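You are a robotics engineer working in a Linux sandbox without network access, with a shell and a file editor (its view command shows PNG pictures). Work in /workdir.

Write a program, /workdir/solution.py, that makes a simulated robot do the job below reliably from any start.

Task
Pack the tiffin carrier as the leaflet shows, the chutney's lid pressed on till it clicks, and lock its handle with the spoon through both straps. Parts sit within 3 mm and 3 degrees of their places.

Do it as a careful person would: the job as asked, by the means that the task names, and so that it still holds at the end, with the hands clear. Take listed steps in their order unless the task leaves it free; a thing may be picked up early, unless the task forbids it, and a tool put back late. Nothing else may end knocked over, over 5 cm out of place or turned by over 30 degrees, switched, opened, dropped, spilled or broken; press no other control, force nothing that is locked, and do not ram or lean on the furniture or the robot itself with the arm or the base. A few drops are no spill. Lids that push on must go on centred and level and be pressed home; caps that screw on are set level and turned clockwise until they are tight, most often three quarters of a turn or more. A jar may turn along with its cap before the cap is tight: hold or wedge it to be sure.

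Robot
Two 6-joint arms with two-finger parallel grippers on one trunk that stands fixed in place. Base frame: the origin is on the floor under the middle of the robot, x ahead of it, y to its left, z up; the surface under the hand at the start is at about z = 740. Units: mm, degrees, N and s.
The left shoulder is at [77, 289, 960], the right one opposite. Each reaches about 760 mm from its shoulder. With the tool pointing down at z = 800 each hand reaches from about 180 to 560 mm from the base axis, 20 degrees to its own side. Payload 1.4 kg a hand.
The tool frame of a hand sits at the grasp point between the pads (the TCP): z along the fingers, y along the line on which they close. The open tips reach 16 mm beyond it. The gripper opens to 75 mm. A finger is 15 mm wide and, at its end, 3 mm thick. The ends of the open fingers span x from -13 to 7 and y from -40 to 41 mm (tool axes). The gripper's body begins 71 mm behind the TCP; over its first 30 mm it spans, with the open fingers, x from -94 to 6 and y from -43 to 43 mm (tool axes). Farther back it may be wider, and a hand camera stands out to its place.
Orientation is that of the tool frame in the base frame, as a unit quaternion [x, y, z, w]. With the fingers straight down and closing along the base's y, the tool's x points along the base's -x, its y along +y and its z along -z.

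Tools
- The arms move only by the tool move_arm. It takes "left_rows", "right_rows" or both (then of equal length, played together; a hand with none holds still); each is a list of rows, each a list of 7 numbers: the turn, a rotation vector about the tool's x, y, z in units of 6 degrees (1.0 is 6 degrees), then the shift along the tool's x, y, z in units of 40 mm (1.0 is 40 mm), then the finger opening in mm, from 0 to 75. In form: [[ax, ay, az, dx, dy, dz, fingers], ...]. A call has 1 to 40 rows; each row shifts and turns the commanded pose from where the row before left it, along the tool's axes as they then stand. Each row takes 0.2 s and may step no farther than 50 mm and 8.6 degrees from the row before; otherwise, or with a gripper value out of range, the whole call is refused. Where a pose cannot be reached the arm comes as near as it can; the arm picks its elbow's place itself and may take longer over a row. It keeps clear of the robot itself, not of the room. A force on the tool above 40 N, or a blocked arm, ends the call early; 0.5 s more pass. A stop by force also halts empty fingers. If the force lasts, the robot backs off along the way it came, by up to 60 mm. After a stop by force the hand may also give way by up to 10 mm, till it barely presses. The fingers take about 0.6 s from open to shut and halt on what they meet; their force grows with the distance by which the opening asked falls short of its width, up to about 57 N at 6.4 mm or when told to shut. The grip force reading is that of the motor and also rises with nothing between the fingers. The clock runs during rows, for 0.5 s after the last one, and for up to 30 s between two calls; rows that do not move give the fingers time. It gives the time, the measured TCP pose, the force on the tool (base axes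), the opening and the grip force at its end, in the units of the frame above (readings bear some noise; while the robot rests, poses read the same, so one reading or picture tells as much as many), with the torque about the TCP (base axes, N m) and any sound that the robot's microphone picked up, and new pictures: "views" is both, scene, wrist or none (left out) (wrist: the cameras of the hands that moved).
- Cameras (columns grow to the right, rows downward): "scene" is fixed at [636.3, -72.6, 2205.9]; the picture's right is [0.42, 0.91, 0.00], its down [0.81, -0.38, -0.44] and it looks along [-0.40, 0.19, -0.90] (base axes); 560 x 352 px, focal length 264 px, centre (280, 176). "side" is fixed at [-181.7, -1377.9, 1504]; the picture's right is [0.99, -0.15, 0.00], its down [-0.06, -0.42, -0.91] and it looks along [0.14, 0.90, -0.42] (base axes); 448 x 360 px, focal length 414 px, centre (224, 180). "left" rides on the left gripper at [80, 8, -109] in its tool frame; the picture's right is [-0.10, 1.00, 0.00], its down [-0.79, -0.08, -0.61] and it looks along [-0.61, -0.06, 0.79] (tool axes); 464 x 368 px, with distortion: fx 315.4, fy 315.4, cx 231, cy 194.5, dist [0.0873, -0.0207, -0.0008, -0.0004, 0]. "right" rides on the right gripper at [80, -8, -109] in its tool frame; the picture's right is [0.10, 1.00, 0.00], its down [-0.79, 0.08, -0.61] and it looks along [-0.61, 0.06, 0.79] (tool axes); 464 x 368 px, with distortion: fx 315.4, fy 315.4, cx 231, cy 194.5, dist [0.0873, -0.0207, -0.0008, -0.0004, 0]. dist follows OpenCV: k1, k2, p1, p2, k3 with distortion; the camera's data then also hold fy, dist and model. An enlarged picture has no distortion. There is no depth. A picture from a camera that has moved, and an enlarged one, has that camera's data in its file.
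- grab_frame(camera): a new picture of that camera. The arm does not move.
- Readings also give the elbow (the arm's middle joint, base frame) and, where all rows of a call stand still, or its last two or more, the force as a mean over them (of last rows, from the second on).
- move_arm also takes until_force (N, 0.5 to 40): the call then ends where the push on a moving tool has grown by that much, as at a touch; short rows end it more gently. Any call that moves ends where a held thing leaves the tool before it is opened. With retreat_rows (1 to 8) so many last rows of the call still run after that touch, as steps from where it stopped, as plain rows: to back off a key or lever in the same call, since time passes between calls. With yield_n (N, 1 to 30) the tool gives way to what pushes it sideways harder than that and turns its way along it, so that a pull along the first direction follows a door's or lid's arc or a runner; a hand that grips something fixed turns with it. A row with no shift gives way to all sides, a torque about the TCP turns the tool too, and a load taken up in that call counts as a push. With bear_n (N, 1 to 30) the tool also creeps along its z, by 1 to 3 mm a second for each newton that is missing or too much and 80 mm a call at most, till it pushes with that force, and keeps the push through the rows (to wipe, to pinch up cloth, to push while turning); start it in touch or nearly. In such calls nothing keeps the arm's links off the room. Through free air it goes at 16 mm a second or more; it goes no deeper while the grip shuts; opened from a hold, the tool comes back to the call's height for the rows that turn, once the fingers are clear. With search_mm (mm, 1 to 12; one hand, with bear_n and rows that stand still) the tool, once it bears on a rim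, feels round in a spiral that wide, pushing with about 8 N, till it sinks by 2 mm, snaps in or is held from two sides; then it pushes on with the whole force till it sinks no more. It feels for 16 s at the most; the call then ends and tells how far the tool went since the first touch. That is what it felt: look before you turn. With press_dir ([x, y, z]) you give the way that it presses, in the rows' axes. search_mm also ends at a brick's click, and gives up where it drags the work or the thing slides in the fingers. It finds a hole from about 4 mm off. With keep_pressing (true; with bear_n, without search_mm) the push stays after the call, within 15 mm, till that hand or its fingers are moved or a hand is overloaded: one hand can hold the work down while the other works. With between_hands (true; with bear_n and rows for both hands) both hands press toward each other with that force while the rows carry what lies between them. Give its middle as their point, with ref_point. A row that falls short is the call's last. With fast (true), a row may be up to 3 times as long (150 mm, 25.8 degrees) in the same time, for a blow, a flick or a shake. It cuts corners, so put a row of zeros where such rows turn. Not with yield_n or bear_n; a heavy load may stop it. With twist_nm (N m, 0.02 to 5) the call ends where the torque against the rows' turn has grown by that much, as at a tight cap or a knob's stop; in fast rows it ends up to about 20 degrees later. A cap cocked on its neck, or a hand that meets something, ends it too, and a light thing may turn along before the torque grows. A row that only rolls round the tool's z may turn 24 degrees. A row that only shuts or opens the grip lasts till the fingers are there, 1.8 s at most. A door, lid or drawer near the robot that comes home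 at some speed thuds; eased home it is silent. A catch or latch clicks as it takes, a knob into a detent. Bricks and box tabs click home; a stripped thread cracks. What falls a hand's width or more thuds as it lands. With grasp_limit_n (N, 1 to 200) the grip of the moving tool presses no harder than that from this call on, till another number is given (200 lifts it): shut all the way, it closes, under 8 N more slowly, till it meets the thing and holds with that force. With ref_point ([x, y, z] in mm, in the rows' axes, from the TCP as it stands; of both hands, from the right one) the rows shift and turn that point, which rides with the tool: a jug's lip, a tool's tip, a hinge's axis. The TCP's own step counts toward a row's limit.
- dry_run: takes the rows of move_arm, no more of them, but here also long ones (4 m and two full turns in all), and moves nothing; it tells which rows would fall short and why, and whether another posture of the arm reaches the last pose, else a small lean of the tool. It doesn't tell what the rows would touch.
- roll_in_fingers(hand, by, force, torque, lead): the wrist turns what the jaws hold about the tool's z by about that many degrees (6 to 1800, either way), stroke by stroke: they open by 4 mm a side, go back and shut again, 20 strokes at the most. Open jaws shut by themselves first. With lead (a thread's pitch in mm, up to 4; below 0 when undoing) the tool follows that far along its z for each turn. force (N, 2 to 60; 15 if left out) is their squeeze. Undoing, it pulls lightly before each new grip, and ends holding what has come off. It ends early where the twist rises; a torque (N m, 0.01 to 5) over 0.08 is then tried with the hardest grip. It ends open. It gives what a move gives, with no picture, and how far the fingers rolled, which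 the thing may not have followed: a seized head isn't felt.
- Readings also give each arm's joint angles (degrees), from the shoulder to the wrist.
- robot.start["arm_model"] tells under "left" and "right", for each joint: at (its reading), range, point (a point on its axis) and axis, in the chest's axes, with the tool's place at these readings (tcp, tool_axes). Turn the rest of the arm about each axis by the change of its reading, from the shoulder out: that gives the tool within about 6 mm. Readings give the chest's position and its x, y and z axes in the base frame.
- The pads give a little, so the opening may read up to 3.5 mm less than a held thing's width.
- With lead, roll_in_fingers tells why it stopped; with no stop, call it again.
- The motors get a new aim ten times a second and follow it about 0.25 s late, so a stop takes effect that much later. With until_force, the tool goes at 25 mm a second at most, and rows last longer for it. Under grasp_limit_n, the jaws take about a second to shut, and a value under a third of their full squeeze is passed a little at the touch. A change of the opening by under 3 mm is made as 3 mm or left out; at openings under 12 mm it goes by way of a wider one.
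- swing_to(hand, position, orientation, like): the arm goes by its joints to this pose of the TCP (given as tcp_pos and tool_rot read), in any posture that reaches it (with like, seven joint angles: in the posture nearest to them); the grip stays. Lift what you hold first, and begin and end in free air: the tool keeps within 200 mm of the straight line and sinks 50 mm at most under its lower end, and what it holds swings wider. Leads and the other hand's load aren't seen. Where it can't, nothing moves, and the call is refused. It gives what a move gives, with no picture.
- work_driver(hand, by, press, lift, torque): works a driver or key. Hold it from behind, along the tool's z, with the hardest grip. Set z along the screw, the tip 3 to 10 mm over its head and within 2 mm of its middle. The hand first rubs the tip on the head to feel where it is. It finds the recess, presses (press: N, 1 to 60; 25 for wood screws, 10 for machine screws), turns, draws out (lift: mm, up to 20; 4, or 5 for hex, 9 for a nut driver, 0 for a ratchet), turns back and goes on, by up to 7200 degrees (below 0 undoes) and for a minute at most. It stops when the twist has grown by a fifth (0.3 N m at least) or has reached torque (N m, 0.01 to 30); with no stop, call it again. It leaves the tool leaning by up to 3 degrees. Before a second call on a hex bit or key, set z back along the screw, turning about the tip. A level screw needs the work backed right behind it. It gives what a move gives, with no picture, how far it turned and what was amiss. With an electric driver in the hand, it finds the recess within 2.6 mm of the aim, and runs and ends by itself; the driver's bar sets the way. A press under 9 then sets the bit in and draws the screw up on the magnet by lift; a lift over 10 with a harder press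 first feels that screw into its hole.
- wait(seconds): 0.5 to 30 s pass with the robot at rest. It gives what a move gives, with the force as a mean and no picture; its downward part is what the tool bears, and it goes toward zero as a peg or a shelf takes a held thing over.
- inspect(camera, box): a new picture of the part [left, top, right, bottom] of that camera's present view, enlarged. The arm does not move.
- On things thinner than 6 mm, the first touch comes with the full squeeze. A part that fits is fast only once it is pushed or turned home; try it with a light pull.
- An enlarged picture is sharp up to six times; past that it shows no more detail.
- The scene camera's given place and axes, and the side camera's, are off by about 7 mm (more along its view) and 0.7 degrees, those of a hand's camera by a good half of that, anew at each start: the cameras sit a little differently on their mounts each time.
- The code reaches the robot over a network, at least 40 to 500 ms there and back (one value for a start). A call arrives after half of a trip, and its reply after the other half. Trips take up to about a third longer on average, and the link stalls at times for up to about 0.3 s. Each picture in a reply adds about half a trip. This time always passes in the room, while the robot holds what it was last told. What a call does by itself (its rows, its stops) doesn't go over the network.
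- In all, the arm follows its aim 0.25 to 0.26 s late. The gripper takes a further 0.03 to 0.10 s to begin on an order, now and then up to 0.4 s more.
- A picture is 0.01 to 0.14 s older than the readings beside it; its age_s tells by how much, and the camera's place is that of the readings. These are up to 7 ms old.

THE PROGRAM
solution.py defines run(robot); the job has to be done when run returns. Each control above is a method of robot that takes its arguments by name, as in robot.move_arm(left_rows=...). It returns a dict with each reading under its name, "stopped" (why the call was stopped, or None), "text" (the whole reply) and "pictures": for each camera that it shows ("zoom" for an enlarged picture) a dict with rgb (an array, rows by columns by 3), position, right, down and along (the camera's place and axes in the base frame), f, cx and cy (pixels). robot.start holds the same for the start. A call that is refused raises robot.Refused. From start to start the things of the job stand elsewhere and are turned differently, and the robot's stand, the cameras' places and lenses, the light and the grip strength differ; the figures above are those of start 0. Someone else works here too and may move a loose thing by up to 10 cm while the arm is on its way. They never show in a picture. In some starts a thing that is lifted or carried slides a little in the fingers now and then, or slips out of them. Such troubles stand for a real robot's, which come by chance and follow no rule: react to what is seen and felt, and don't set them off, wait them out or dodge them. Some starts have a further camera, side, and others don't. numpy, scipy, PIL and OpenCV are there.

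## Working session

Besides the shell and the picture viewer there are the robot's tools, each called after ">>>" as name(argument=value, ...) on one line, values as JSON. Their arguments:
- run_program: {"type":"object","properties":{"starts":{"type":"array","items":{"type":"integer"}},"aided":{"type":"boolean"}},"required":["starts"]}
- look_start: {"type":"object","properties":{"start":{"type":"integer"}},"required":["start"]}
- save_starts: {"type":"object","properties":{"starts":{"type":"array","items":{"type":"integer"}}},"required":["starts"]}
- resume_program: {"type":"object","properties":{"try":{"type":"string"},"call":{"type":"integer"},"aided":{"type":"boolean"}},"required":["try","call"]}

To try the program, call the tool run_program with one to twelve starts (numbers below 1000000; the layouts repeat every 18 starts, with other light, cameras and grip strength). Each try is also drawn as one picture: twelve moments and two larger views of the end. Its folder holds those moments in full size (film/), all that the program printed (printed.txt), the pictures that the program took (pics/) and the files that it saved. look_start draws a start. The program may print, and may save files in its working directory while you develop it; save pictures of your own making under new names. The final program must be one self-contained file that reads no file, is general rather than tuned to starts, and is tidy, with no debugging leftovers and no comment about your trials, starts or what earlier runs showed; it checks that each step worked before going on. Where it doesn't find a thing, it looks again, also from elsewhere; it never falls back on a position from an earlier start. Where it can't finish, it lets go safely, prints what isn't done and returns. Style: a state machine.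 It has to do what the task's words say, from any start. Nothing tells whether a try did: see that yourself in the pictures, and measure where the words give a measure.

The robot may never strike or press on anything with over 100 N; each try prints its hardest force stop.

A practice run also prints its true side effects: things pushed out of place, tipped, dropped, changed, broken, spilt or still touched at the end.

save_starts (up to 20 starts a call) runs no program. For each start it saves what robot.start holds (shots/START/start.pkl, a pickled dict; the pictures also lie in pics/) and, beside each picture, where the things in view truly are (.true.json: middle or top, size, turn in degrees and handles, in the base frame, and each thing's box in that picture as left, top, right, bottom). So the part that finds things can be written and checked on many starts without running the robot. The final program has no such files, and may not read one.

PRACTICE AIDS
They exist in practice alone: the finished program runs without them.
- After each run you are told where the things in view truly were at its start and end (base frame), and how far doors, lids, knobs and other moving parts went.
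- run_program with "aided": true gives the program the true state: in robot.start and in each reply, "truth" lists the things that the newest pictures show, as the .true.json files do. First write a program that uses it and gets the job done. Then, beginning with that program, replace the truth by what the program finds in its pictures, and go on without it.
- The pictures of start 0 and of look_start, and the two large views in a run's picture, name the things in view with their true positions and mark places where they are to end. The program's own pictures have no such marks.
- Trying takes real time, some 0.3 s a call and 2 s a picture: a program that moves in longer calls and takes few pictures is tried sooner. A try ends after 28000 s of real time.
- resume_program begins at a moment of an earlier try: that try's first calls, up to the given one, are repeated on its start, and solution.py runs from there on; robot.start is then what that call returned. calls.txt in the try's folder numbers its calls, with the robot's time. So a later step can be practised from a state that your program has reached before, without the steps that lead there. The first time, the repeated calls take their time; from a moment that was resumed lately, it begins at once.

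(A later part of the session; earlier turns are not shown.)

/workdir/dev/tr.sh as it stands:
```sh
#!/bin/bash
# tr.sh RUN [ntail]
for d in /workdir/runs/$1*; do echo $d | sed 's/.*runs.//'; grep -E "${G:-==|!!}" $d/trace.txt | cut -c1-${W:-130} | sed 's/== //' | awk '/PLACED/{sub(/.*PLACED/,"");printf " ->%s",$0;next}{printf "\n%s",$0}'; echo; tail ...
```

```bash
cd /workdir && dev/tr.sh 022
```

```text
022_start0

2 MOVE 0 tin l 100,10,0 -87,10,0 m-0.2  -> [-1.1 0.6 0.1] t0.5 
67 MOVE 1 paddu r -20,-5,10 -7,-5,10 m-2.5  -> [0.3 -2 0.4] t0.0 
121 MOVE 2 paddu l -60,0,-10 19,0,-10 m-9.2  -> [0.1 -1.5 -1.5] t0.0 [1]
168 !! Setback: the paddu is not where it was
176 MOVE 1 paddu l 40,45,0 -15,45,0 m-9.4 RELAY
180 !! Setback: the paddu is not where it was
268 !! Setback: the paddu is not where it was
276 !! Setback: the paddu is not where it was
284 !! Setback: the paddu is not where it was
282 F44 paddu [68, 66, 67] [372.7 69.4 748.4] d [-0.8 1.9 6.4 0 0 -0.] sup 0.95 seen 2.41 [0.2 0.2 0.3 0 0 0.]
282 -- choose 129
284 !! Setback: the paddu is not where it was
```

```bash
cd /workdir; wc -l src/*.py dev/*.py | tail -50
```

```text
   227 src/h_room.py
   194 src/i_plan.py
   120 src/j_hands.py
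   364 src/k_packer.py
    19 dev/a1.py
     8 dev/a2.py
    64 dev/a3.py
    16 dev/a4.py
   107 dev/base0.py
     5 dev/build.py
    66 dev/dv.py
    15 dev/e1.py
    18 dev/e10.py
    27 dev/e2.py
    19 dev/e3.py
    22 dev/e4.py
    26 dev/e5.py
    13 dev/e6.py
    44 dev/e7.py
    36 dev/e8.py
    22 dev/e9.py
     9 dev/ed.py
     7 dev/lay.py
  2028 dev/lib.py
    13 dev/m1.py
    14 dev/mont.py
    14 dev/rect.py
    30 dev/sec.py
    13 dev/sf.py
    95 dev/sfm.py
    14 dev/stitch.py
    29 dev/t1.py
    15 dev/t10.py
    10 dev/t11.py
    20 dev/t12.py
    17 dev/t13.py
    19 dev/t14.py
     8 dev/t15.py
    21 dev/t16.py
    54 dev/t2.py
    23 dev/t3.py
    45 dev/t4.py
    40 dev/t5.py
    32 dev/t6.py
    26 dev/t7.py
    23 dev/t8.py
    19 dev/t9.py
    44 dev/util.py
    37 dev/wrap.py
  5274 total
```

```bash
cd /workdir; cat src/k_packer.py
```

```text
# ----------------------------------------------------------------------------------------------
# The job
# ----------------------------------------------------------------------------------------------

class Step(NamedTuple):
    """A part's place on the last part of some shape, with x along the spoon toward its bowl."""
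    shape: Shape
    base: Shape
    offset: tuple


LEAFLET = [
    Step(TIN, FRAME, (0, 0, 3)),
    *(Step(PADDU, TIN, (x, y, 5)) for y in (-22.6, 22.6) for x in (-22.9, 22.9)),
    Step(TIN, TIN, (0, 0, 42)),
    *(Step(IDLI, TIN, (x, y, 5)) for x, y in ((-25.7, -14.8), (25.7, -14.8), (0, 29.7))),
    Step(TIN, TIN, (0, 0, 42)),
    Step(CUP, TIN, (0, 18, 5)),
    *(Step(LADDU, TIN, (x, -24, 5)) for x in (-24, 24)),
    Step(CAP, CUP, (0, 0, 19.5)),
    Step(LID, TIN, (0, 0, 42)),
    Step(HANDLE, FRAME, (0, 0, 146)),
    Step(SPOON, FRAME, (0, 0, 150)),
]
KIT = {FRAME: 1, TIN: 3, LID: 1, HANDLE: 1, REST: 1, SPOON: 1, CUP: 1, CAP: 1, PADDU: 4, LADDU: 2, IDLI: 3}
MOST_SETBACKS = 8     # at one step
MOST_PLACINGS = 3     # of a part that lies only a little off its place
SPOON_TIP = np.array([-90.3, 0, 1.5])


class Packer:
    """The state machine. Each state is a method that returns the next one."""

    def __init__(self, robot):
        self.robot, self.arms = robot, [Arm(robot, side) for side in ("left", "right")]
        self.room = Room(self.arms)
        self.planner = Planner(self.room)
        self.packed, self.missing, self.survey_views = {}, [], []
        self.number, self.move, self.direct, self.goal, self.way = 0, None, True, None, None
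        self.setbacks, self.placings, self.relays = Counter(), Counter(), Counter()
        self.clicked = False

    # The carrier

    def base(self, number):
        earlier = [self.room.frame] + [self.packed[n] for n in sorted(self.packed) if n < number]
        return [thing for thing in earlier if thing.shape is LEAFLET[number].base][-1]

    def place(self, number):
        """A part's place; halfway between where its base and the frame would have it."""
        frame, base = self.room.frame.pose, self.base(number)
        middle = base.pose[:3, 3] + (frame - base.pose)[:3, 3] * [0.5, 0.5, 0] * (base.shape is not CUP)
        return pose(frame[:3, :3], middle) @ shift(*LEAFLET[number].offset)

    def parts(self):
        return [self.room.frame, *self.packed.values()]

    def top(self):
        """The uppermost of frame, tins and lid."""
        return max((part for part in self.parts() if part.shape in (FRAME, TIN, LID)), key=lambda part: part.pose[2, 3])

    def carrier_shift(self, view):
        """How the carrier has moved, as one view shows it."""
        carrier = Thing(Assembly("carrier", self.parts()), self.room.frame.pose)
        try:
            refit(self.room, carrier, [view], [2.5, 2.5, 1.2, 0, 0, 1.5], parts=self.parts())
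        except Lost:
            raise Lost(self.room.frame) from None
        return carrier.pose @ inverse(self.room.frame.pose)

    def shift_carrier(self, change):
        for thing in [thing for thing in self.room.things if self.room.on_carrier(thing.pose)]:
            thing.pose = change @ thing.pose

    def anchor(self, views):
        """Places views so that they show the carrier where that is thought to be."""
        for view in views:
            change = inverse(self.carrier_shift(view))
            view.pose, view.hand = change @ view.pose, change @ view.hand

    def landmarks(self):
        """The points of the carrier that matter for the present step."""
        shape, top = LEAFLET[self.number].shape, self.top()
        rim = transform(top.pose, 60 * around(24) + top.shape.rings[-1][3] * EZ)
        straps = transform(self.room.frame.pose, grid([-63.5, 63.5], [-11, 11], np.linspace(150, FRAME.top, 6)))
        return np.vstack([rim, straps]) if shape.radius > 30 else rim

    # States

    def run(self):
        state = self.survey
        while state:
            state = self.step(state)

    def step(self, state):
        try:
            return state()
        except (Setback, self.robot.Refused) as setback:
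            print("Setback:", setback)
            self.setbacks[self.number] += 1
            if isinstance(setback, Lost):
                self.forget(setback.thing)
            return self.recover if self.setbacks[self.number] < 2 * MOST_SETBACKS else self.report

    def survey(self):
        """Calibrates the arms and finds everything on the table."""
        room, views = self.room, self.survey_views
        views += room.tour(with_leaflet=True)
        calibration = Calibration(self.arms, views)
        calibration.solve()
        for arm in self.arms:
            arm.table_colour = table_colour([view for view in views if view.arm is arm])
        things = []
        for shape, count in KIT.items():
            things += find(shape, views, things, count, near=things[0].pose[:3, 3] if things and shape is not TIN else None)
            if not things:
                raise Setback("the frame is not to be seen")
        level = levelling(things)
        for arm in self.arms:
            arm.levelling = level
        room.things = [Thing(t.shape, upright(transform(level, t.pose[:3, 3]), heading_of(t.pose[:3, 0]))) for t in things]
        room.frame, room.floor, room.bare = room.things[0], TABLE_Z, bare_spots(views, things)
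        room.fixtures[1:] = [find_leaflet(calibration.points, room.rng)]
        self.missing = [(shape, None) for shape, count in KIT.items() if shape is not REST
                        for _ in range(count - sum(thing.shape is shape for thing in things))]
        return self.orient

    def orient(self):
        """Settles from which of its two like sides the carrier is to take the spoon."""
        def ease_of(at):
            place, spoon = at @ shift(*LEAFLET[-1].offset), Thing(SPOON, at)
            back = self.room.way_off(SPOON, place)
            return max(self.planner.placings(arm, [spoon], place, back)[0].max() for arm in self.arms) - 1.5 * at[1, 0]

        self.room.frame.pose = max(turned(FRAME, self.room.frame.pose, 180), key=ease_of)
        return self.choose

    def choose(self):
        """Plans the move for the first step that is not done."""
        room, waiting = self.room, [n for n in range(len(LEAFLET)) if n not in self.packed]
        if self.missing:
            return self.search
        room.park()
        if not waiting:
            return self.report
        self.number = waiting[0]
        shape, place = LEAFLET[self.number].shape, self.place(self.number)
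        loose = [thing for thing in room.things if thing.shape is shape and thing not in self.parts()]
        nearest = min(loose, key=lambda thing: length((thing.pose - place)[:3, 3]))
        if room.on_carrier(nearest.pose):
            loose = [nearest]
        self.move, self.direct = self.planner.plan(loose, place, may_relay=self.relays[self.number] < 2)
        if not self.move:
            raise Lost(nearest)
        self.way = self.move.to_place
        self.goal = place if self.direct else self.way[-1] @ inverse(self.move.grasp)
        return self.fetch

    def fetch(self):
        take(self.room, self.move)
        return self.sight if self.direct else self.bring

    def sight(self):
        """Measures the carrier with the hand that is about to put something on it."""
        room, arm, points = self.room, self.move.arm, self.landmarks()
        room.park()
        if arm.held.shape is SPOON:
            view, = room.views_of(points, 1)
            room.park()
        else:
            room.travel(arm, room.sighting(arm, self.place(self.number) @ inverse(self.goal) @ self.way[0], points))
            view = arm.look_at(points)
        self.shift_carrier(self.carrier_shift(view))
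        if arm.held.shape is CAP:
            refit(room, self.base(self.number), [view], [1.5, 1.5, 0.3, 0, 0, 0])
        change, self.goal = self.place(self.number) @ inverse(self.goal), self.place(self.number)
        moved = length(twist_between(self.way[-1], change @ self.way[-1])) > 6
        self.way = self.planner.onward(arm, self.goal) if moved else [change @ tool for tool in self.way]
        return self.bring if self.way else self.put_aside

    def put_aside(self):
        """Finds a bare spot for the held thing."""
        arm, self.direct = self.move.arm, False
        for self.goal in self.planner.relay_spots(self.room.loads(), arm):
            self.way = self.planner.onward(arm, self.goal)
            if self.way:
                return self.bring
        raise Setback("there is no spot for the %s" % arm.held.shape.name)

    def bring(self):
        """Brings the held thing to where its straight way into its place begins."""
        room, arm = self.room, self.move.arm
        enter(room, arm, self.way[:-1])
        look_in_hand(room, arm)
        if length(twist_between(self.way[-1], hand_for(arm, self.goal, self.way[-1]))) > 6:
            leave(arm)
            self.way = self.planner.onward(arm, self.goal)
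            raise Setback("the %s has slid in the fingers" % arm.held.shape.name)
        return self.thread if self.direct and arm.held.shape is SPOON else self.lower

    def watch(self, points):
        """Measures with the other hand's camera how the held thing lies to the carrier."""
        arm = self.move.arm
        views = self.room.views_of(points, 2)
        self.room.park()
        self.anchor(views)
        refit(self.room, *self.room.loads(), views, [1.5, 1.5, 1.5, 1.5, 1.5, 1.5], arm.pose)
        arm.grasp = inverse(arm.pose) @ arm.held.pose

    def lower(self):
        room, arm = self.room, self.move.arm
        shape, point = arm.held.shape, arm.grasp[:3, 3]
        if self.direct and self.placings[self.number] and not shape.soft:
            self.watch(np.vstack([self.landmarks(), room.loads()[0].skin[::8]]))
        self.placings[self.number] += self.direct
        goal, rise = hand_for(arm, self.goal, self.way[-1]), (self.way[-2] - self.way[-1])[2, 3]
        arm.way_back[-1] = shift(z=rise) @ goal
        arm.creep(shift(z=rise - 7) @ goal, 20, 0.8, point)
        with arm.yielding():
            if not ease(arm, shift(z=10) @ goal, 20, point):
                raise Setback("the %s is held up" % shape.name)
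            arm.settle(shift(z=10) @ goal, 0.8, point, tries=5)
            ease(arm, shift(z=0 if shape.soft else -1.5) @ goal, 20, point, within=1, tries=4 if shape.soft else 1)
        let_go(room, arm)
        return self.press if self.direct and shape is CAP else self.check

    def thread(self):
        """Pushes the spoon through the straps' holes, with a look before each of them."""
        room, arm, way = self.room, self.move.arm, self.goal[:3, 0]

        def hand(tip_x, z=2.3):
            return shift(*(tip_x - SPOON_TIP[0]) * way + z * EZ) @ self.goal @ inverse(arm.grasp)

        self.placings[self.number] += 1
        arm.creep(hand(82), 20, 1.2, transform(arm.grasp, SPOON_TIP))
        for strap, before, after in ((63.5, 82, -52), (-63.5, -52, SPOON_TIP[0])):
            self.watch(transform(self.goal, grid(before + np.arange(-5, 50, 10), [-8, 8], [4, 14])))
            tip = transform(arm.grasp, SPOON_TIP)
            arm.way_back[-1] = hand(88)
            with arm.yielding():
                arm.creep(hand(strap + 7), 20, 0.7, tip)
                if not (ease(arm, hand(strap - 10), 9, tip, 1.2, 3) and ease(arm, hand(after), 16, tip, 1.2, 3)):
                    raise Setback("the spoon is held up")
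        with arm.yielding():
            arm.settle(hand(SPOON_TIP[0], 0.8), 0.7, tries=6)
        let_go(room, arm)
        return self.check

    def press(self):
        """Presses on the middle of the chutney's lid, harder and harder, until it clicks."""
        room, cap = self.room, self.move.thing
        self.move.arm.fingers(75)
        room.park()
        arm, way = self.planner.pressing(cap)
        planned = cap.pose
        arm.fingers(0, 10)
        enter(room, arm, way[:-1])
        refit(room, cap, [arm.look_at(cap.skin)], [1.5, 1.5, 1, 0, 0, 0])
        touch = cap.pose @ inverse(planned) @ way[-1]
        point = transform(inverse(touch) @ cap.pose, CAP.top * EZ)
        arm.creep(shift(z=6) @ touch, 30, 0.9, point)
        with arm.yielding():
            arm.glide(touch, step=3)
        rest = arm.q
        for force in range(4, 34, 4):
            arm.bear(rest, point, -force * EZ)
            self.clicked |= "click" in arm.reply["text"]
            if self.clicked:
                break
        arm.bear(rest, point, 0 * EZ)
        leave(arm)
        arm.fingers(75)
        return self.check

    def check(self):
        """Looks where the thing has come to lie, and whether those beside it still are in their places."""
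        room, thing = self.room, self.move.thing
        self.move.arm.fingers(75)
        thing.pose = upright(transform(thing.pose, thing.shape.middle * EZ) - thing.shape.middle * EZ, heading_of(thing.pose[:3, 0]))
        if not self.direct:
            self.relays[self.number] += 1
            return self.choose
        beside = {n: t for n, t in self.packed.items() if thing.shape.radius < 30 and t.pose[2, 3] > self.top().pose[2, 3]}
        tops = [t.skin[t.shape.skin[:, 2] > 0.7 * t.shape.top][::4] for t in [thing, *beside.values()]]
        views = room.views_of(np.vstack([self.landmarks(), *tops]), 2)
        self.shift_carrier(self.carrier_shift(views[0]))
        self.anchor(views[1:])
        self.packed[self.number] = thing
        for number, part in {self.number: thing, **beside}.items():
            tilt = 0 if part.shape.soft else 1.5
            if part.shape is not CUP or thing.shape is not CAP:
                refit(room, part, views, [2, 2, 1.5, tilt, tilt, 0 if part.shape in ROUND else 1.5])
        for number, part in {self.number: thing, **beside}.items():
            off = max(length((part.pose - self.place(number))[:3, 3]), 1.4 * tilt_of(part.pose))
            if off > (2.4 if self.placings[number] < MOST_PLACINGS else 6) and not (self.clicked and part.shape in (CUP, CAP)):
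                del self.packed[number]
        return self.choose

    def forget(self, thing):
        """Notes that a thing has to be looked for."""
        if thing in self.room.things:
            self.missing.append((thing.shape, thing.pose[:3, 3]))
            if thing is not self.room.frame:
                self.room.things.remove(thing)
                self.packed = {number: part for number, part in self.packed.items() if part is not thing}

    def recover(self):
        """Backs the hands out, sees what they still hold, and takes the job up again."""
        for arm in self.arms:
            if arm.held:
                arm.fingers(arm.opening, GRIPS[arm.held.shape].force)
                if not GRIPS[arm.held.shape].holds(arm.width):
                    self.missing.append((arm.held.shape, transform(arm.pose, arm.grasp[:3, 3])))
                    arm.held = None
            leave(arm)
            if not arm.held and arm.opening < 75:
                arm.fingers(75)
        give_up = self.setbacks[self.number] >= MOST_SETBACKS
        if self.room.loads():
            if give_up or not (self.direct and self.way) or self.setbacks[self.number] % 3 == 0:
                return self.put_aside
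            return self.search if self.missing else self.sight
        return self.report if give_up else self.choose if self.room.frame else self.survey

    def search(self):
        """Looks for a thing around where it last was, then all over the table, then at what resembles it."""
        room, (shape, last), top = self.room, self.missing[-1], self.top()
        sought, level = (top.shape, top.pose[2, 3]) if shape is FRAME else (shape, self.place(self.number)[2, 3])
        others = [thing for thing in room.things if shape is not FRAME or not room.on_carrier(thing.pose)]

        def look_around(spot, radius):
            views = room.views_of(spot + radius * around(16), 3)
            area = spot[:2] + np.array([[-1], [1]]) * (radius + shape.radius + 40)
            return find(sought, views, others, 1, area, levels=[level])

        room.floor = TABLE_Z + shape.top + 5
        try:
            found = last is not None and look_around(np.r_[last[:2], TABLE_Z + shape.top / 2], 110)
            if not found:
                views = room.tour(with_leaflet=False)
                for _, guess in likely_poses(sought, views, others, WHOLE_TABLE, [level])[:4]:
                    found = found or look_around(transform(guess, sought.middle), sought.radius)
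        finally:
            room.floor = TABLE_Z
        if not found:
            raise Setback("the %s is not to be seen" % shape.name)
        self.missing.pop()
        if shape is FRAME:
            old = room.frame.pose
            new = shift(*(found[0].pose - top.pose)[:2, 3]) @ old
            self.shift_carrier(new @ inverse(old))
            turn_by = heading_of((inverse(new) @ with_straps(new, room.views_of(room.frame.skin, 3)))[:3, 0])
            self.shift_carrier(new @ upright(np.zeros(3), wrap(turn_by, 180)) @ inverse(new))
        else:
            room.things += found
        return self.sight if room.loads() else self.choose

    def report(self):
        undone = [step.shape.name for number, step in enumerate(LEAFLET) if number not in self.packed]
        print("Not done: " + ", ".join(undone) if undone else "The carrier is packed and locked.")


def run(robot):
    Packer(robot).run()
```

```bash
cd /workdir; cat src/j_hands.py src/h_room.py
```

```text
# ----------------------------------------------------------------------------------------------
# Taking things up and putting them down, by the sight of the hand that does it
# ----------------------------------------------------------------------------------------------

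class Lost(Setback):
    """A thing is not where it was."""

    def __init__(self, thing):
        super().__init__("the %s is not where it was" % thing.shape.name)
        self.thing = thing


def refit(room, thing, views, spread, axes=None, parts=()):
    """Measures a thing's pose anew, close to where it is thought to be."""
    others = [other for other in room.things + room.loads() if other is not thing and other not in parts]
    for scale in (1, 3):
        fit = Fit(thing.shape, thing.pose, views, scale * np.array(spread), others, axes)
        if fit.support > 0.72:
            thing.pose = fit.pose
            return fit
    raise Lost(thing)


def enter(room, arm, way):
    """Brings the hand through free air to the first of some poses and then along the others."""
    room.travel(arm, arm.joints_for(way[0]))
    arm.way_back = way[:1]
    for tool in way[1:]:
        arm.glide(tool)
        arm.way_back.append(tool)


def leave(arm):
    """Takes the hand back into free air by the way it came."""
    if arm.way_back:
        with arm.yielding():
            ease(arm, arm.way_back[-1], 30, within=2.5, tries=1)
    while arm.way_back:
        arm.glide(arm.way_back.pop(), step=10)


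def take(room, move):
    arm, thing, grip = move.arm, move.thing, GRIPS[move.thing.shape]
    *way, tool = move.to_thing
    arm.fingers(move.opening)
    enter(room, arm, way)
    planned, back = thing.pose, unit((way[-1] - tool)[:3, 3])
    spread = [2.5, 2.5, 0.7, 0, 0, 0 if thing.shape in ROUND else 1.5]
    for distance in (30, 0):
        refit(room, thing, [arm.look_at(thing.skin)], spread)
        goal = thing.pose @ inverse(planned) @ tool
        if length((goal - tool)[:3, 3]) > 7:
            raise Setback("the %s has moved" % thing.shape.name)
        arm.way_back[-1] = thing.pose @ inverse(planned) @ way[-1]
        if distance:
            arm.creep(shift(*distance * back) @ goal, 40, 1.1)
    with arm.yielding():
        if not ease(arm, goal, 16, within=1.1, tries=4):
            raise Lost(thing)
    arm.fingers(grip.width - 9, grip.force)
    if not grip.holds(arm.width):
        arm.fingers(move.opening)
        raise Lost(thing)
    arm.held, arm.grasp = thing, inverse(move.grasp)
    room.things.remove(thing)
    if not room.on_carrier(thing.pose):
        arm.glide(shift(z=15) @ arm.pose, step=5)
    leave(arm)
    look_in_hand(room, arm)


def look_in_hand(room, arm, view=None):
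    """Measures how the held thing lies between the pads, along which it may slide and turn."""
    shape = arm.held.shape
    squeezed = [[middle, (radii[0], arm.width / 2 + 0.4, radii[2])] for middle, radii in shape.balls]
    thing = Thing(Shape(shape.name, balls=squeezed, soft=True) if shape.soft else shape, arm.pose @ arm.grasp)
    view = view or arm.look()
    refit(room, thing, [view], GRIPS[shape].slack, view.hand, [arm.held])
    arm.grasp = inverse(view.hand) @ thing.pose


def hand_for(arm, place, planned):
    """The hand's pose that puts the held thing at a place, turned as planned as far as it may be."""
    shape, as_planned = arm.held.shape, planned @ arm.grasp
    if shape.soft:
        return shift(*transform(place, shape.middle) - transform(as_planned, shape.middle)) @ planned
    alike = turned_like(place, as_planned)
    if shape not in ROUND:
        alike = place @ upright(np.zeros(3), 180.0 * (place[:3, 0] @ as_planned[:3, 0] < 0))
    return alike @ inverse(arm.grasp)


def ease(arm, goal, stride, point=(0, 0, 0), within=1.2, tries=2):
    """Moves straight to a pose, stride by stride. False if something bars the way."""
    start = arm.pose
    travel = (goal - start)[:3, 3]
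    way = unit(travel)
    for share in np.linspace(1, 0, int(length(travel) / stride) + 2)[1:]:
        stop = shift(*-share * travel) @ goal
        arm.glide(stop, step=5)
        arm.settle(stop, within, point, tries=tries)
        short = (transform(stop, point) - transform(arm.pose, point)) @ way
        if short > 3.5:
            break
    return short <= 3.5


def let_go(room, arm):
    """Opens the fingers and draws them straight up, away from what they held."""
    thing, = room.loads()
    arm.held = None
    room.things.append(thing)
    arm.fingers(GRIPS[thing.shape].release)
    if thing.shape is SPOON:
        arm.way_back = [shift(z=40) @ arm.pose]
    else:
        arm.way_back[-1] = shift(z=(arm.way_back[-1] - arm.pose)[2, 3]) @ arm.pose
    leave(arm)


# ----------------------------------------------------------------------------------------------
# The room: clearances, routes and viewpoints
# ----------------------------------------------------------------------------------------------

LIFT = 55 * EZ
PARKED = np.array([-25.0, -10, 90, 60, 90, 0])
UNSURVEYED = Shape("unsurveyed space", boxes=[[(150, -900, 900), (900, 900, 915)], [(650, -900, 900), (660, 900, 1030)]])


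class Room:
    """What is known to stand on the table, and how the arms get past it."""

    def __init__(self, arms):
        self.arms, self.things, self.frame, self.bare = arms, [], None, None
        self.fixtures = [Thing(STAND, np.eye(4)), Thing(UNSURVEYED, np.eye(4))]
        self.floor = UNSURVEYED.boxes[0][1, 2]
        self.rng = np.random.default_rng(0)

    def other(self, arm):
        return self.arms[arm is self.arms[0]]

    def on_carrier(self, at):
        return length((at - self.frame.pose)[:2, 3]) < 55

    def way_off(self, shape, at):
        """The straight move that frees a thing from where it sits."""
        if not self.on_carrier(at):
            return LIFT
        if shape is SPOON:
            return (180 - (at - self.frame.pose)[:3, 3] @ at[:3, 0]) * at[:3, 0]
        if shape in (TIN, LID, HANDLE):
            return (self.frame.pose[2, 3] + FRAME.top + 12 - at[2, 3]) * EZ
        return 35 * EZ if shape is CAP else LIFT

    def loads(self):
        """The things in the hands, where they now are."""
        for arm in self.arms:
            if arm.held:
                arm.held.pose = arm.pose @ arm.grasp
        return [arm.held for arm in self.arms if arm.held]

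    def body_of(self, arm):
        """An arm as things that the other one has to keep away from."""
        joints = arm.chain.frames(arm.q)[1]
        links = Shape("arm", rods=[[a, b, 55] for a, b in itertools.pairwise(joints[:4])],
                      balls=[[p, (70, 70, 70)] for p in joints[2:5]])
        hand = Shape("hand", boxes=[[(-105, -70, -170), (120, 70, -45)], [(-70, -60, -45), (20, 60, 25)]])
        held = [Thing(arm.held.shape, arm.pose @ arm.grasp)] if arm.held else []
        return [Thing(links, np.eye(4)), Thing(hand, arm.pose), *held]

    def clearance(self, tools, opening, without=None, held=None, most=12):
        """How far the hand at these poses, with a thing held in its frame, stays from the things.
        Food counts as a little farther off, since it takes a brush."""
        things = [thing for thing in self.things if thing is not without]
        skin = np.vstack([np.zeros((0, 3))] + [transform(thing.pose, thing.shape.skin) for thing in things])
        bonus = np.concatenate([[]] + [np.full(len(thing.shape.skin), 1.5 * thing.shape.soft) for thing in things])
        gaps = np.full(len(tools), float(most))
        for first in range(0, len(tools), 100):
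            local = transform(inverse(tools[first:first + 100]), skin)
            i, j = np.nonzero(np.all(np.abs(local - [8, 0, -92]) < np.add([102, 64, 108], most), axis=-1))
            np.minimum.at(gaps, first + i, hand_distance(local[i, j], opening) + bonus[j])
            if held and things:
                gaps[first:first + 100] = np.minimum(gaps[first:first + 100], gap_to([held], local, most).min(1))
        return gaps

    def elbow_room(self, arm, q, opening, held=None, most=40):
        """How far the arm in these postures stays from the fixtures, the other arm and its own shoulder."""
        tools, joints, _ = arm.chain.frames(arm.link_angles(q))
        load = [transform(held.pose, held.shape.skin[::3])] if held else []
        points = transform(tools, np.vstack([hand_points(opening), *load]))
        forearm = np.linspace(joints[:, 2], joints[:, 3], 7, axis=1)
        own = np.concatenate([joints[:, :1], np.linspace(joints[:, 1], joints[:, 2], 7, axis=1)], 1)
        around_it = self.fixtures + self.body_of(self.other(arm))
        return np.min([gap_to(around_it, points, most).min(1), gap_to(around_it, forearm, most + 45).min(1) - 45,
                       length(points[:, ::3, None] - own[:, None]).min((1, 2)) - 65], axis=0)

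    def leeway(self, arm, q, most=40):
        """How far the arm in these postures, as it now is, stays from everything."""
        opening, tools = max(arm.width, arm.opening), arm.pose_at(q)
        held = arm.held and Thing(arm.held.shape, arm.grasp)
        points = np.vstack([hand_points(opening), *([transform(held.pose, held.shape.skin)] if held else [])])
        return np.min([self.elbow_room(arm, q, opening, held, most), self.clearance(tools, opening, None, held, most),
                       transform(tools, points)[..., 2].min(1) - self.floor], axis=0)

    def postures(self, arm, count):
        """Random postures with the hand over the table."""
        q = self.rng.uniform([-45, -50, 45, -75, 25, -105], [95, 70, 160, 80, 155, 105], (count, 6))
        tools = arm.chain.forward(q)
        x, y, z = tools[:, :3, 3].T
        return q[(x > 190) & (np.abs(y) < 620) & (z > 955) & (z < 1200) & (tools[:, 2, 2] < 0.3)]

    def route(self, arm, goal):
        """The shortest way to a posture, of some random ones, that keeps well clear of everything."""
        ends = np.array([arm.q, goal])
        raised = [[q] + [r for r in arm.joints_for(pose(at=np.outer([50, 110], EZ)) @ arm.pose_at(q))
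                         if arm.chain.margin(r) > 0] + [q - [0, 12, 0, 0, 0, 0]] for q in ends]
        routes = [[a, b] for a in raised[0] for b in raised[1]]
        for a, b in routes * 14:
            via = (a + b) / 2 + self.rng.normal(size=6) * self.rng.uniform(0, 1) * [25, 20, 20, 15, 10, 20]
            via[1] -= self.rng.uniform(0, 25)
            if arm.chain.margin(via) > 0:
                routes.append([a, via, b])
        paths = [joint_path([ends[0], *vias, goal], 2.5) for vias in routes]
        lengths = [length(np.diff(path, axis=0) * [1, 1, 0.7, 0.4, 0.4, 0.2]).sum() for path in paths]
        at_ends = self.leeway(arm, ends) - 1.5
        for wanted, most_tilt in ((30, 14), (16, 25)):
            for i in np.argsort(lengths):
                tools = arm.pose_at(paths[i])
                if arm.held and arm.held.shape is CUP and tilt_of(tools @ arm.grasp).max() > most_tilt:
                    continue
                gone = np.abs(paths[i][:, None] - ends).max(-1)
                needed = np.minimum(wanted, (at_ends + 0.5 * gone).min(1))
                if all(np.all(self.leeway(arm, paths[i][k::4]) >= needed[k::4]) for k in range(4)):
                    return [q for q in routes[i] if np.abs(q - ends).max(1).min() > 0] + [goal]
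        raise Setback("no free way for the %s arm" % arm.side)

    def travel(self, arm, goal):
        if np.abs(goal - arm.q).max() > 1:
            arm.swing(*self.route(arm, goal), step=3 if arm.held else 5)

    def park(self):
        for arm in self.arms:
            if not arm.held:
                self.travel(arm, PARKED)

    def viewpoint(self, arm, points, eyes):
        """A posture, and its worth, from which the camera sees points well and not as from other eyes."""
        middle, count = points.mean(0), 4000
        nearest = np.clip(3.4 * length(points - middle).max(), 200, 360)
        ways = unit(self.rng.normal(size=(count, 3)) + 1.3 * EZ)
        ranges = nearest + self.rng.exponential(70, count)
        sideways = unit(np.cross(ways, self.rng.normal(size=(count, 3))))
        rots = np.stack([sideways, np.cross(sideways, ways), -ways], -1) @ turn(EX, -15)
        cameras = pose(rots, middle + ranges[:, None] * ways)
        q = arm.joints_for(cameras @ inverse(arm.mount), rounds=3)
        worth = -ranges / 400 - 3 * (ways[:, 2] - 0.8) ** 2 - np.abs(q - arm.q).max(1) / 400
        for eye in eyes:
            worth -= 1.5 * np.clip(ways @ unit(eye - middle), 0, 1) ** 4
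        index = np.flatnonzero(arm.chain.margin(q) > 3)
        index = index[np.argsort(-worth[index])[:400]]
        index = index[self.leeway(arm, q[index]) > 25][:40] if len(index) else index
        if not len(index):
            return None, -np.inf
        hiding, some = self.things + self.body_of(self.other(arm)), points[::len(points) // 40 + 1]
        seen = [in_sight(hiding, some, camera[:3, 3]) & in_picture(camera, some) for camera in cameras[index]]
        worth = worth[index] + 3 * np.mean(seen, axis=1)
        return q[index[worth.argmax()]], worth.max()

    def sighting(self, arm, tool, points):
        """A posture with the hand close to a pose, and turned like it, whose camera sees some points."""
        steps = np.arange(-140, 141, 28)
        offsets = grid(steps, steps, [0, 35, 70, 120])
        tools, points = pose(at=offsets) @ tool, points[::len(points) // 40 + 1]
        local, eye = transform(inverse(tools), points), arm.mount[:3, 3]
        x, y, z = np.moveaxis(transform(inverse(arm.mount), local), -1, 0)
        seen = (np.abs(x) < 0.68 * z) & (y > -0.56 * z) & (y < 0.3 * z)
        for reach in range(80, 150, 4):
            seen[seen] = hand_distance(eye + reach * unit(local[seen] - eye), arm.width) > 2
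        if arm.held:
            seen[seen] = in_sight([Thing(arm.held.shape, arm.grasp)], local[seen], eye)
        worth = np.minimum(seen.mean(1), 0.85) - length(offsets) / 450
        q = arm.joints_for(tools)
        index = np.flatnonzero(arm.chain.margin(q) > 1)
        index = index[np.argsort(-worth[index])[:120]]
        index = index[self.leeway(arm, q[index]) > 14]
        if not len(index):
            raise Setback("the %s hand cannot get a view there" % arm.side)
        return q[index[0]]

    def views_of(self, points, count, earlier=()):
        """Pictures of some points from different sides, taken by whichever hands are empty."""
        views = []
        for _ in range(count + 3):
            eyes = [view.pose[:3, 3] for view in [*earlier, *views]]
            options = [(*self.viewpoint(arm, points, eyes), arm) for arm in self.arms if not arm.held]
            q, _, arm = max(options, key=lambda option: option[1])
            if q is not None:
                with suppress(Setback):
                    self.travel(arm, q)
                    views.append(arm.look_at(points))
            if len(views) == count:
                return views
        raise Setback("no hand can get a view")

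    def tour(self, with_leaflet):
        """Pictures of the whole table."""
        views = []
        for arm in self.arms:
            self.park()
            for q in [] if arm.held else self.survey_postures(arm, with_leaflet):
                with suppress(Setback):
                    self.travel(arm, q)
                    views.append(arm.look())
        self.park()
        return views

    def survey_postures(self, arm, with_leaflet):
        """Postures from which the camera sees the arm's side of the table a few times over, and
        others, as unlike as can be, from which it sees the print of the leaflet behind the things."""
        q = self.postures(arm, 16000)
        q = q[self.leeway(arm, q) > 35]
        cameras = arm.pose_at(q) @ arm.mount
        table = grid(np.arange(170, 790, 40), arm.sign * np.arange(-80, 680, 40), [TABLE_Z])
        ways = table - cameras[:, None, :3, 3]
        worth = in_picture(cameras, table) * unit(ways)[..., 2] ** 2 / np.maximum(length(ways), 330) ** 2
        worth /= worth.max(0) + 1e-12
        chosen, seen = [], np.zeros(len(table))
        for _ in range(13):
            chosen.append(np.argmax(np.sqrt(worth) @ (seen + 0.15) ** -2))
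            seen += worth[chosen[-1]]
        backdrop = grid([800], np.arange(-150, 351, 50), [820, 880, 940])
        facing = np.flatnonzero(in_picture(cameras, backdrop).mean(1) > 0.6)
        for _ in range(12 * with_leaflet):
            unlike = length(((q[facing, None] - q[chosen[12:]]) / q[facing].std(0))).min(1)
            chosen.append(facing[unlike.argmax()])
        tour = [arm.q]
        while chosen:
            tour.append(q[chosen.pop(np.abs(q[chosen] - tour[-1]).max(1).argmin())])
        return tour[1:]


def in_picture(cameras, points):
    """Whether hand cameras at these poses show the points beyond their open fingers."""
    x, y, z = np.moveaxis(transform(inverse(cameras), points), -1, 0)
    return (y > -0.56 * z) & (np.abs(x) < 0.67 * z) & ((y < -0.15 * z) | (np.abs(x) < 0.22 * z) & (y < 0.3 * z))
```

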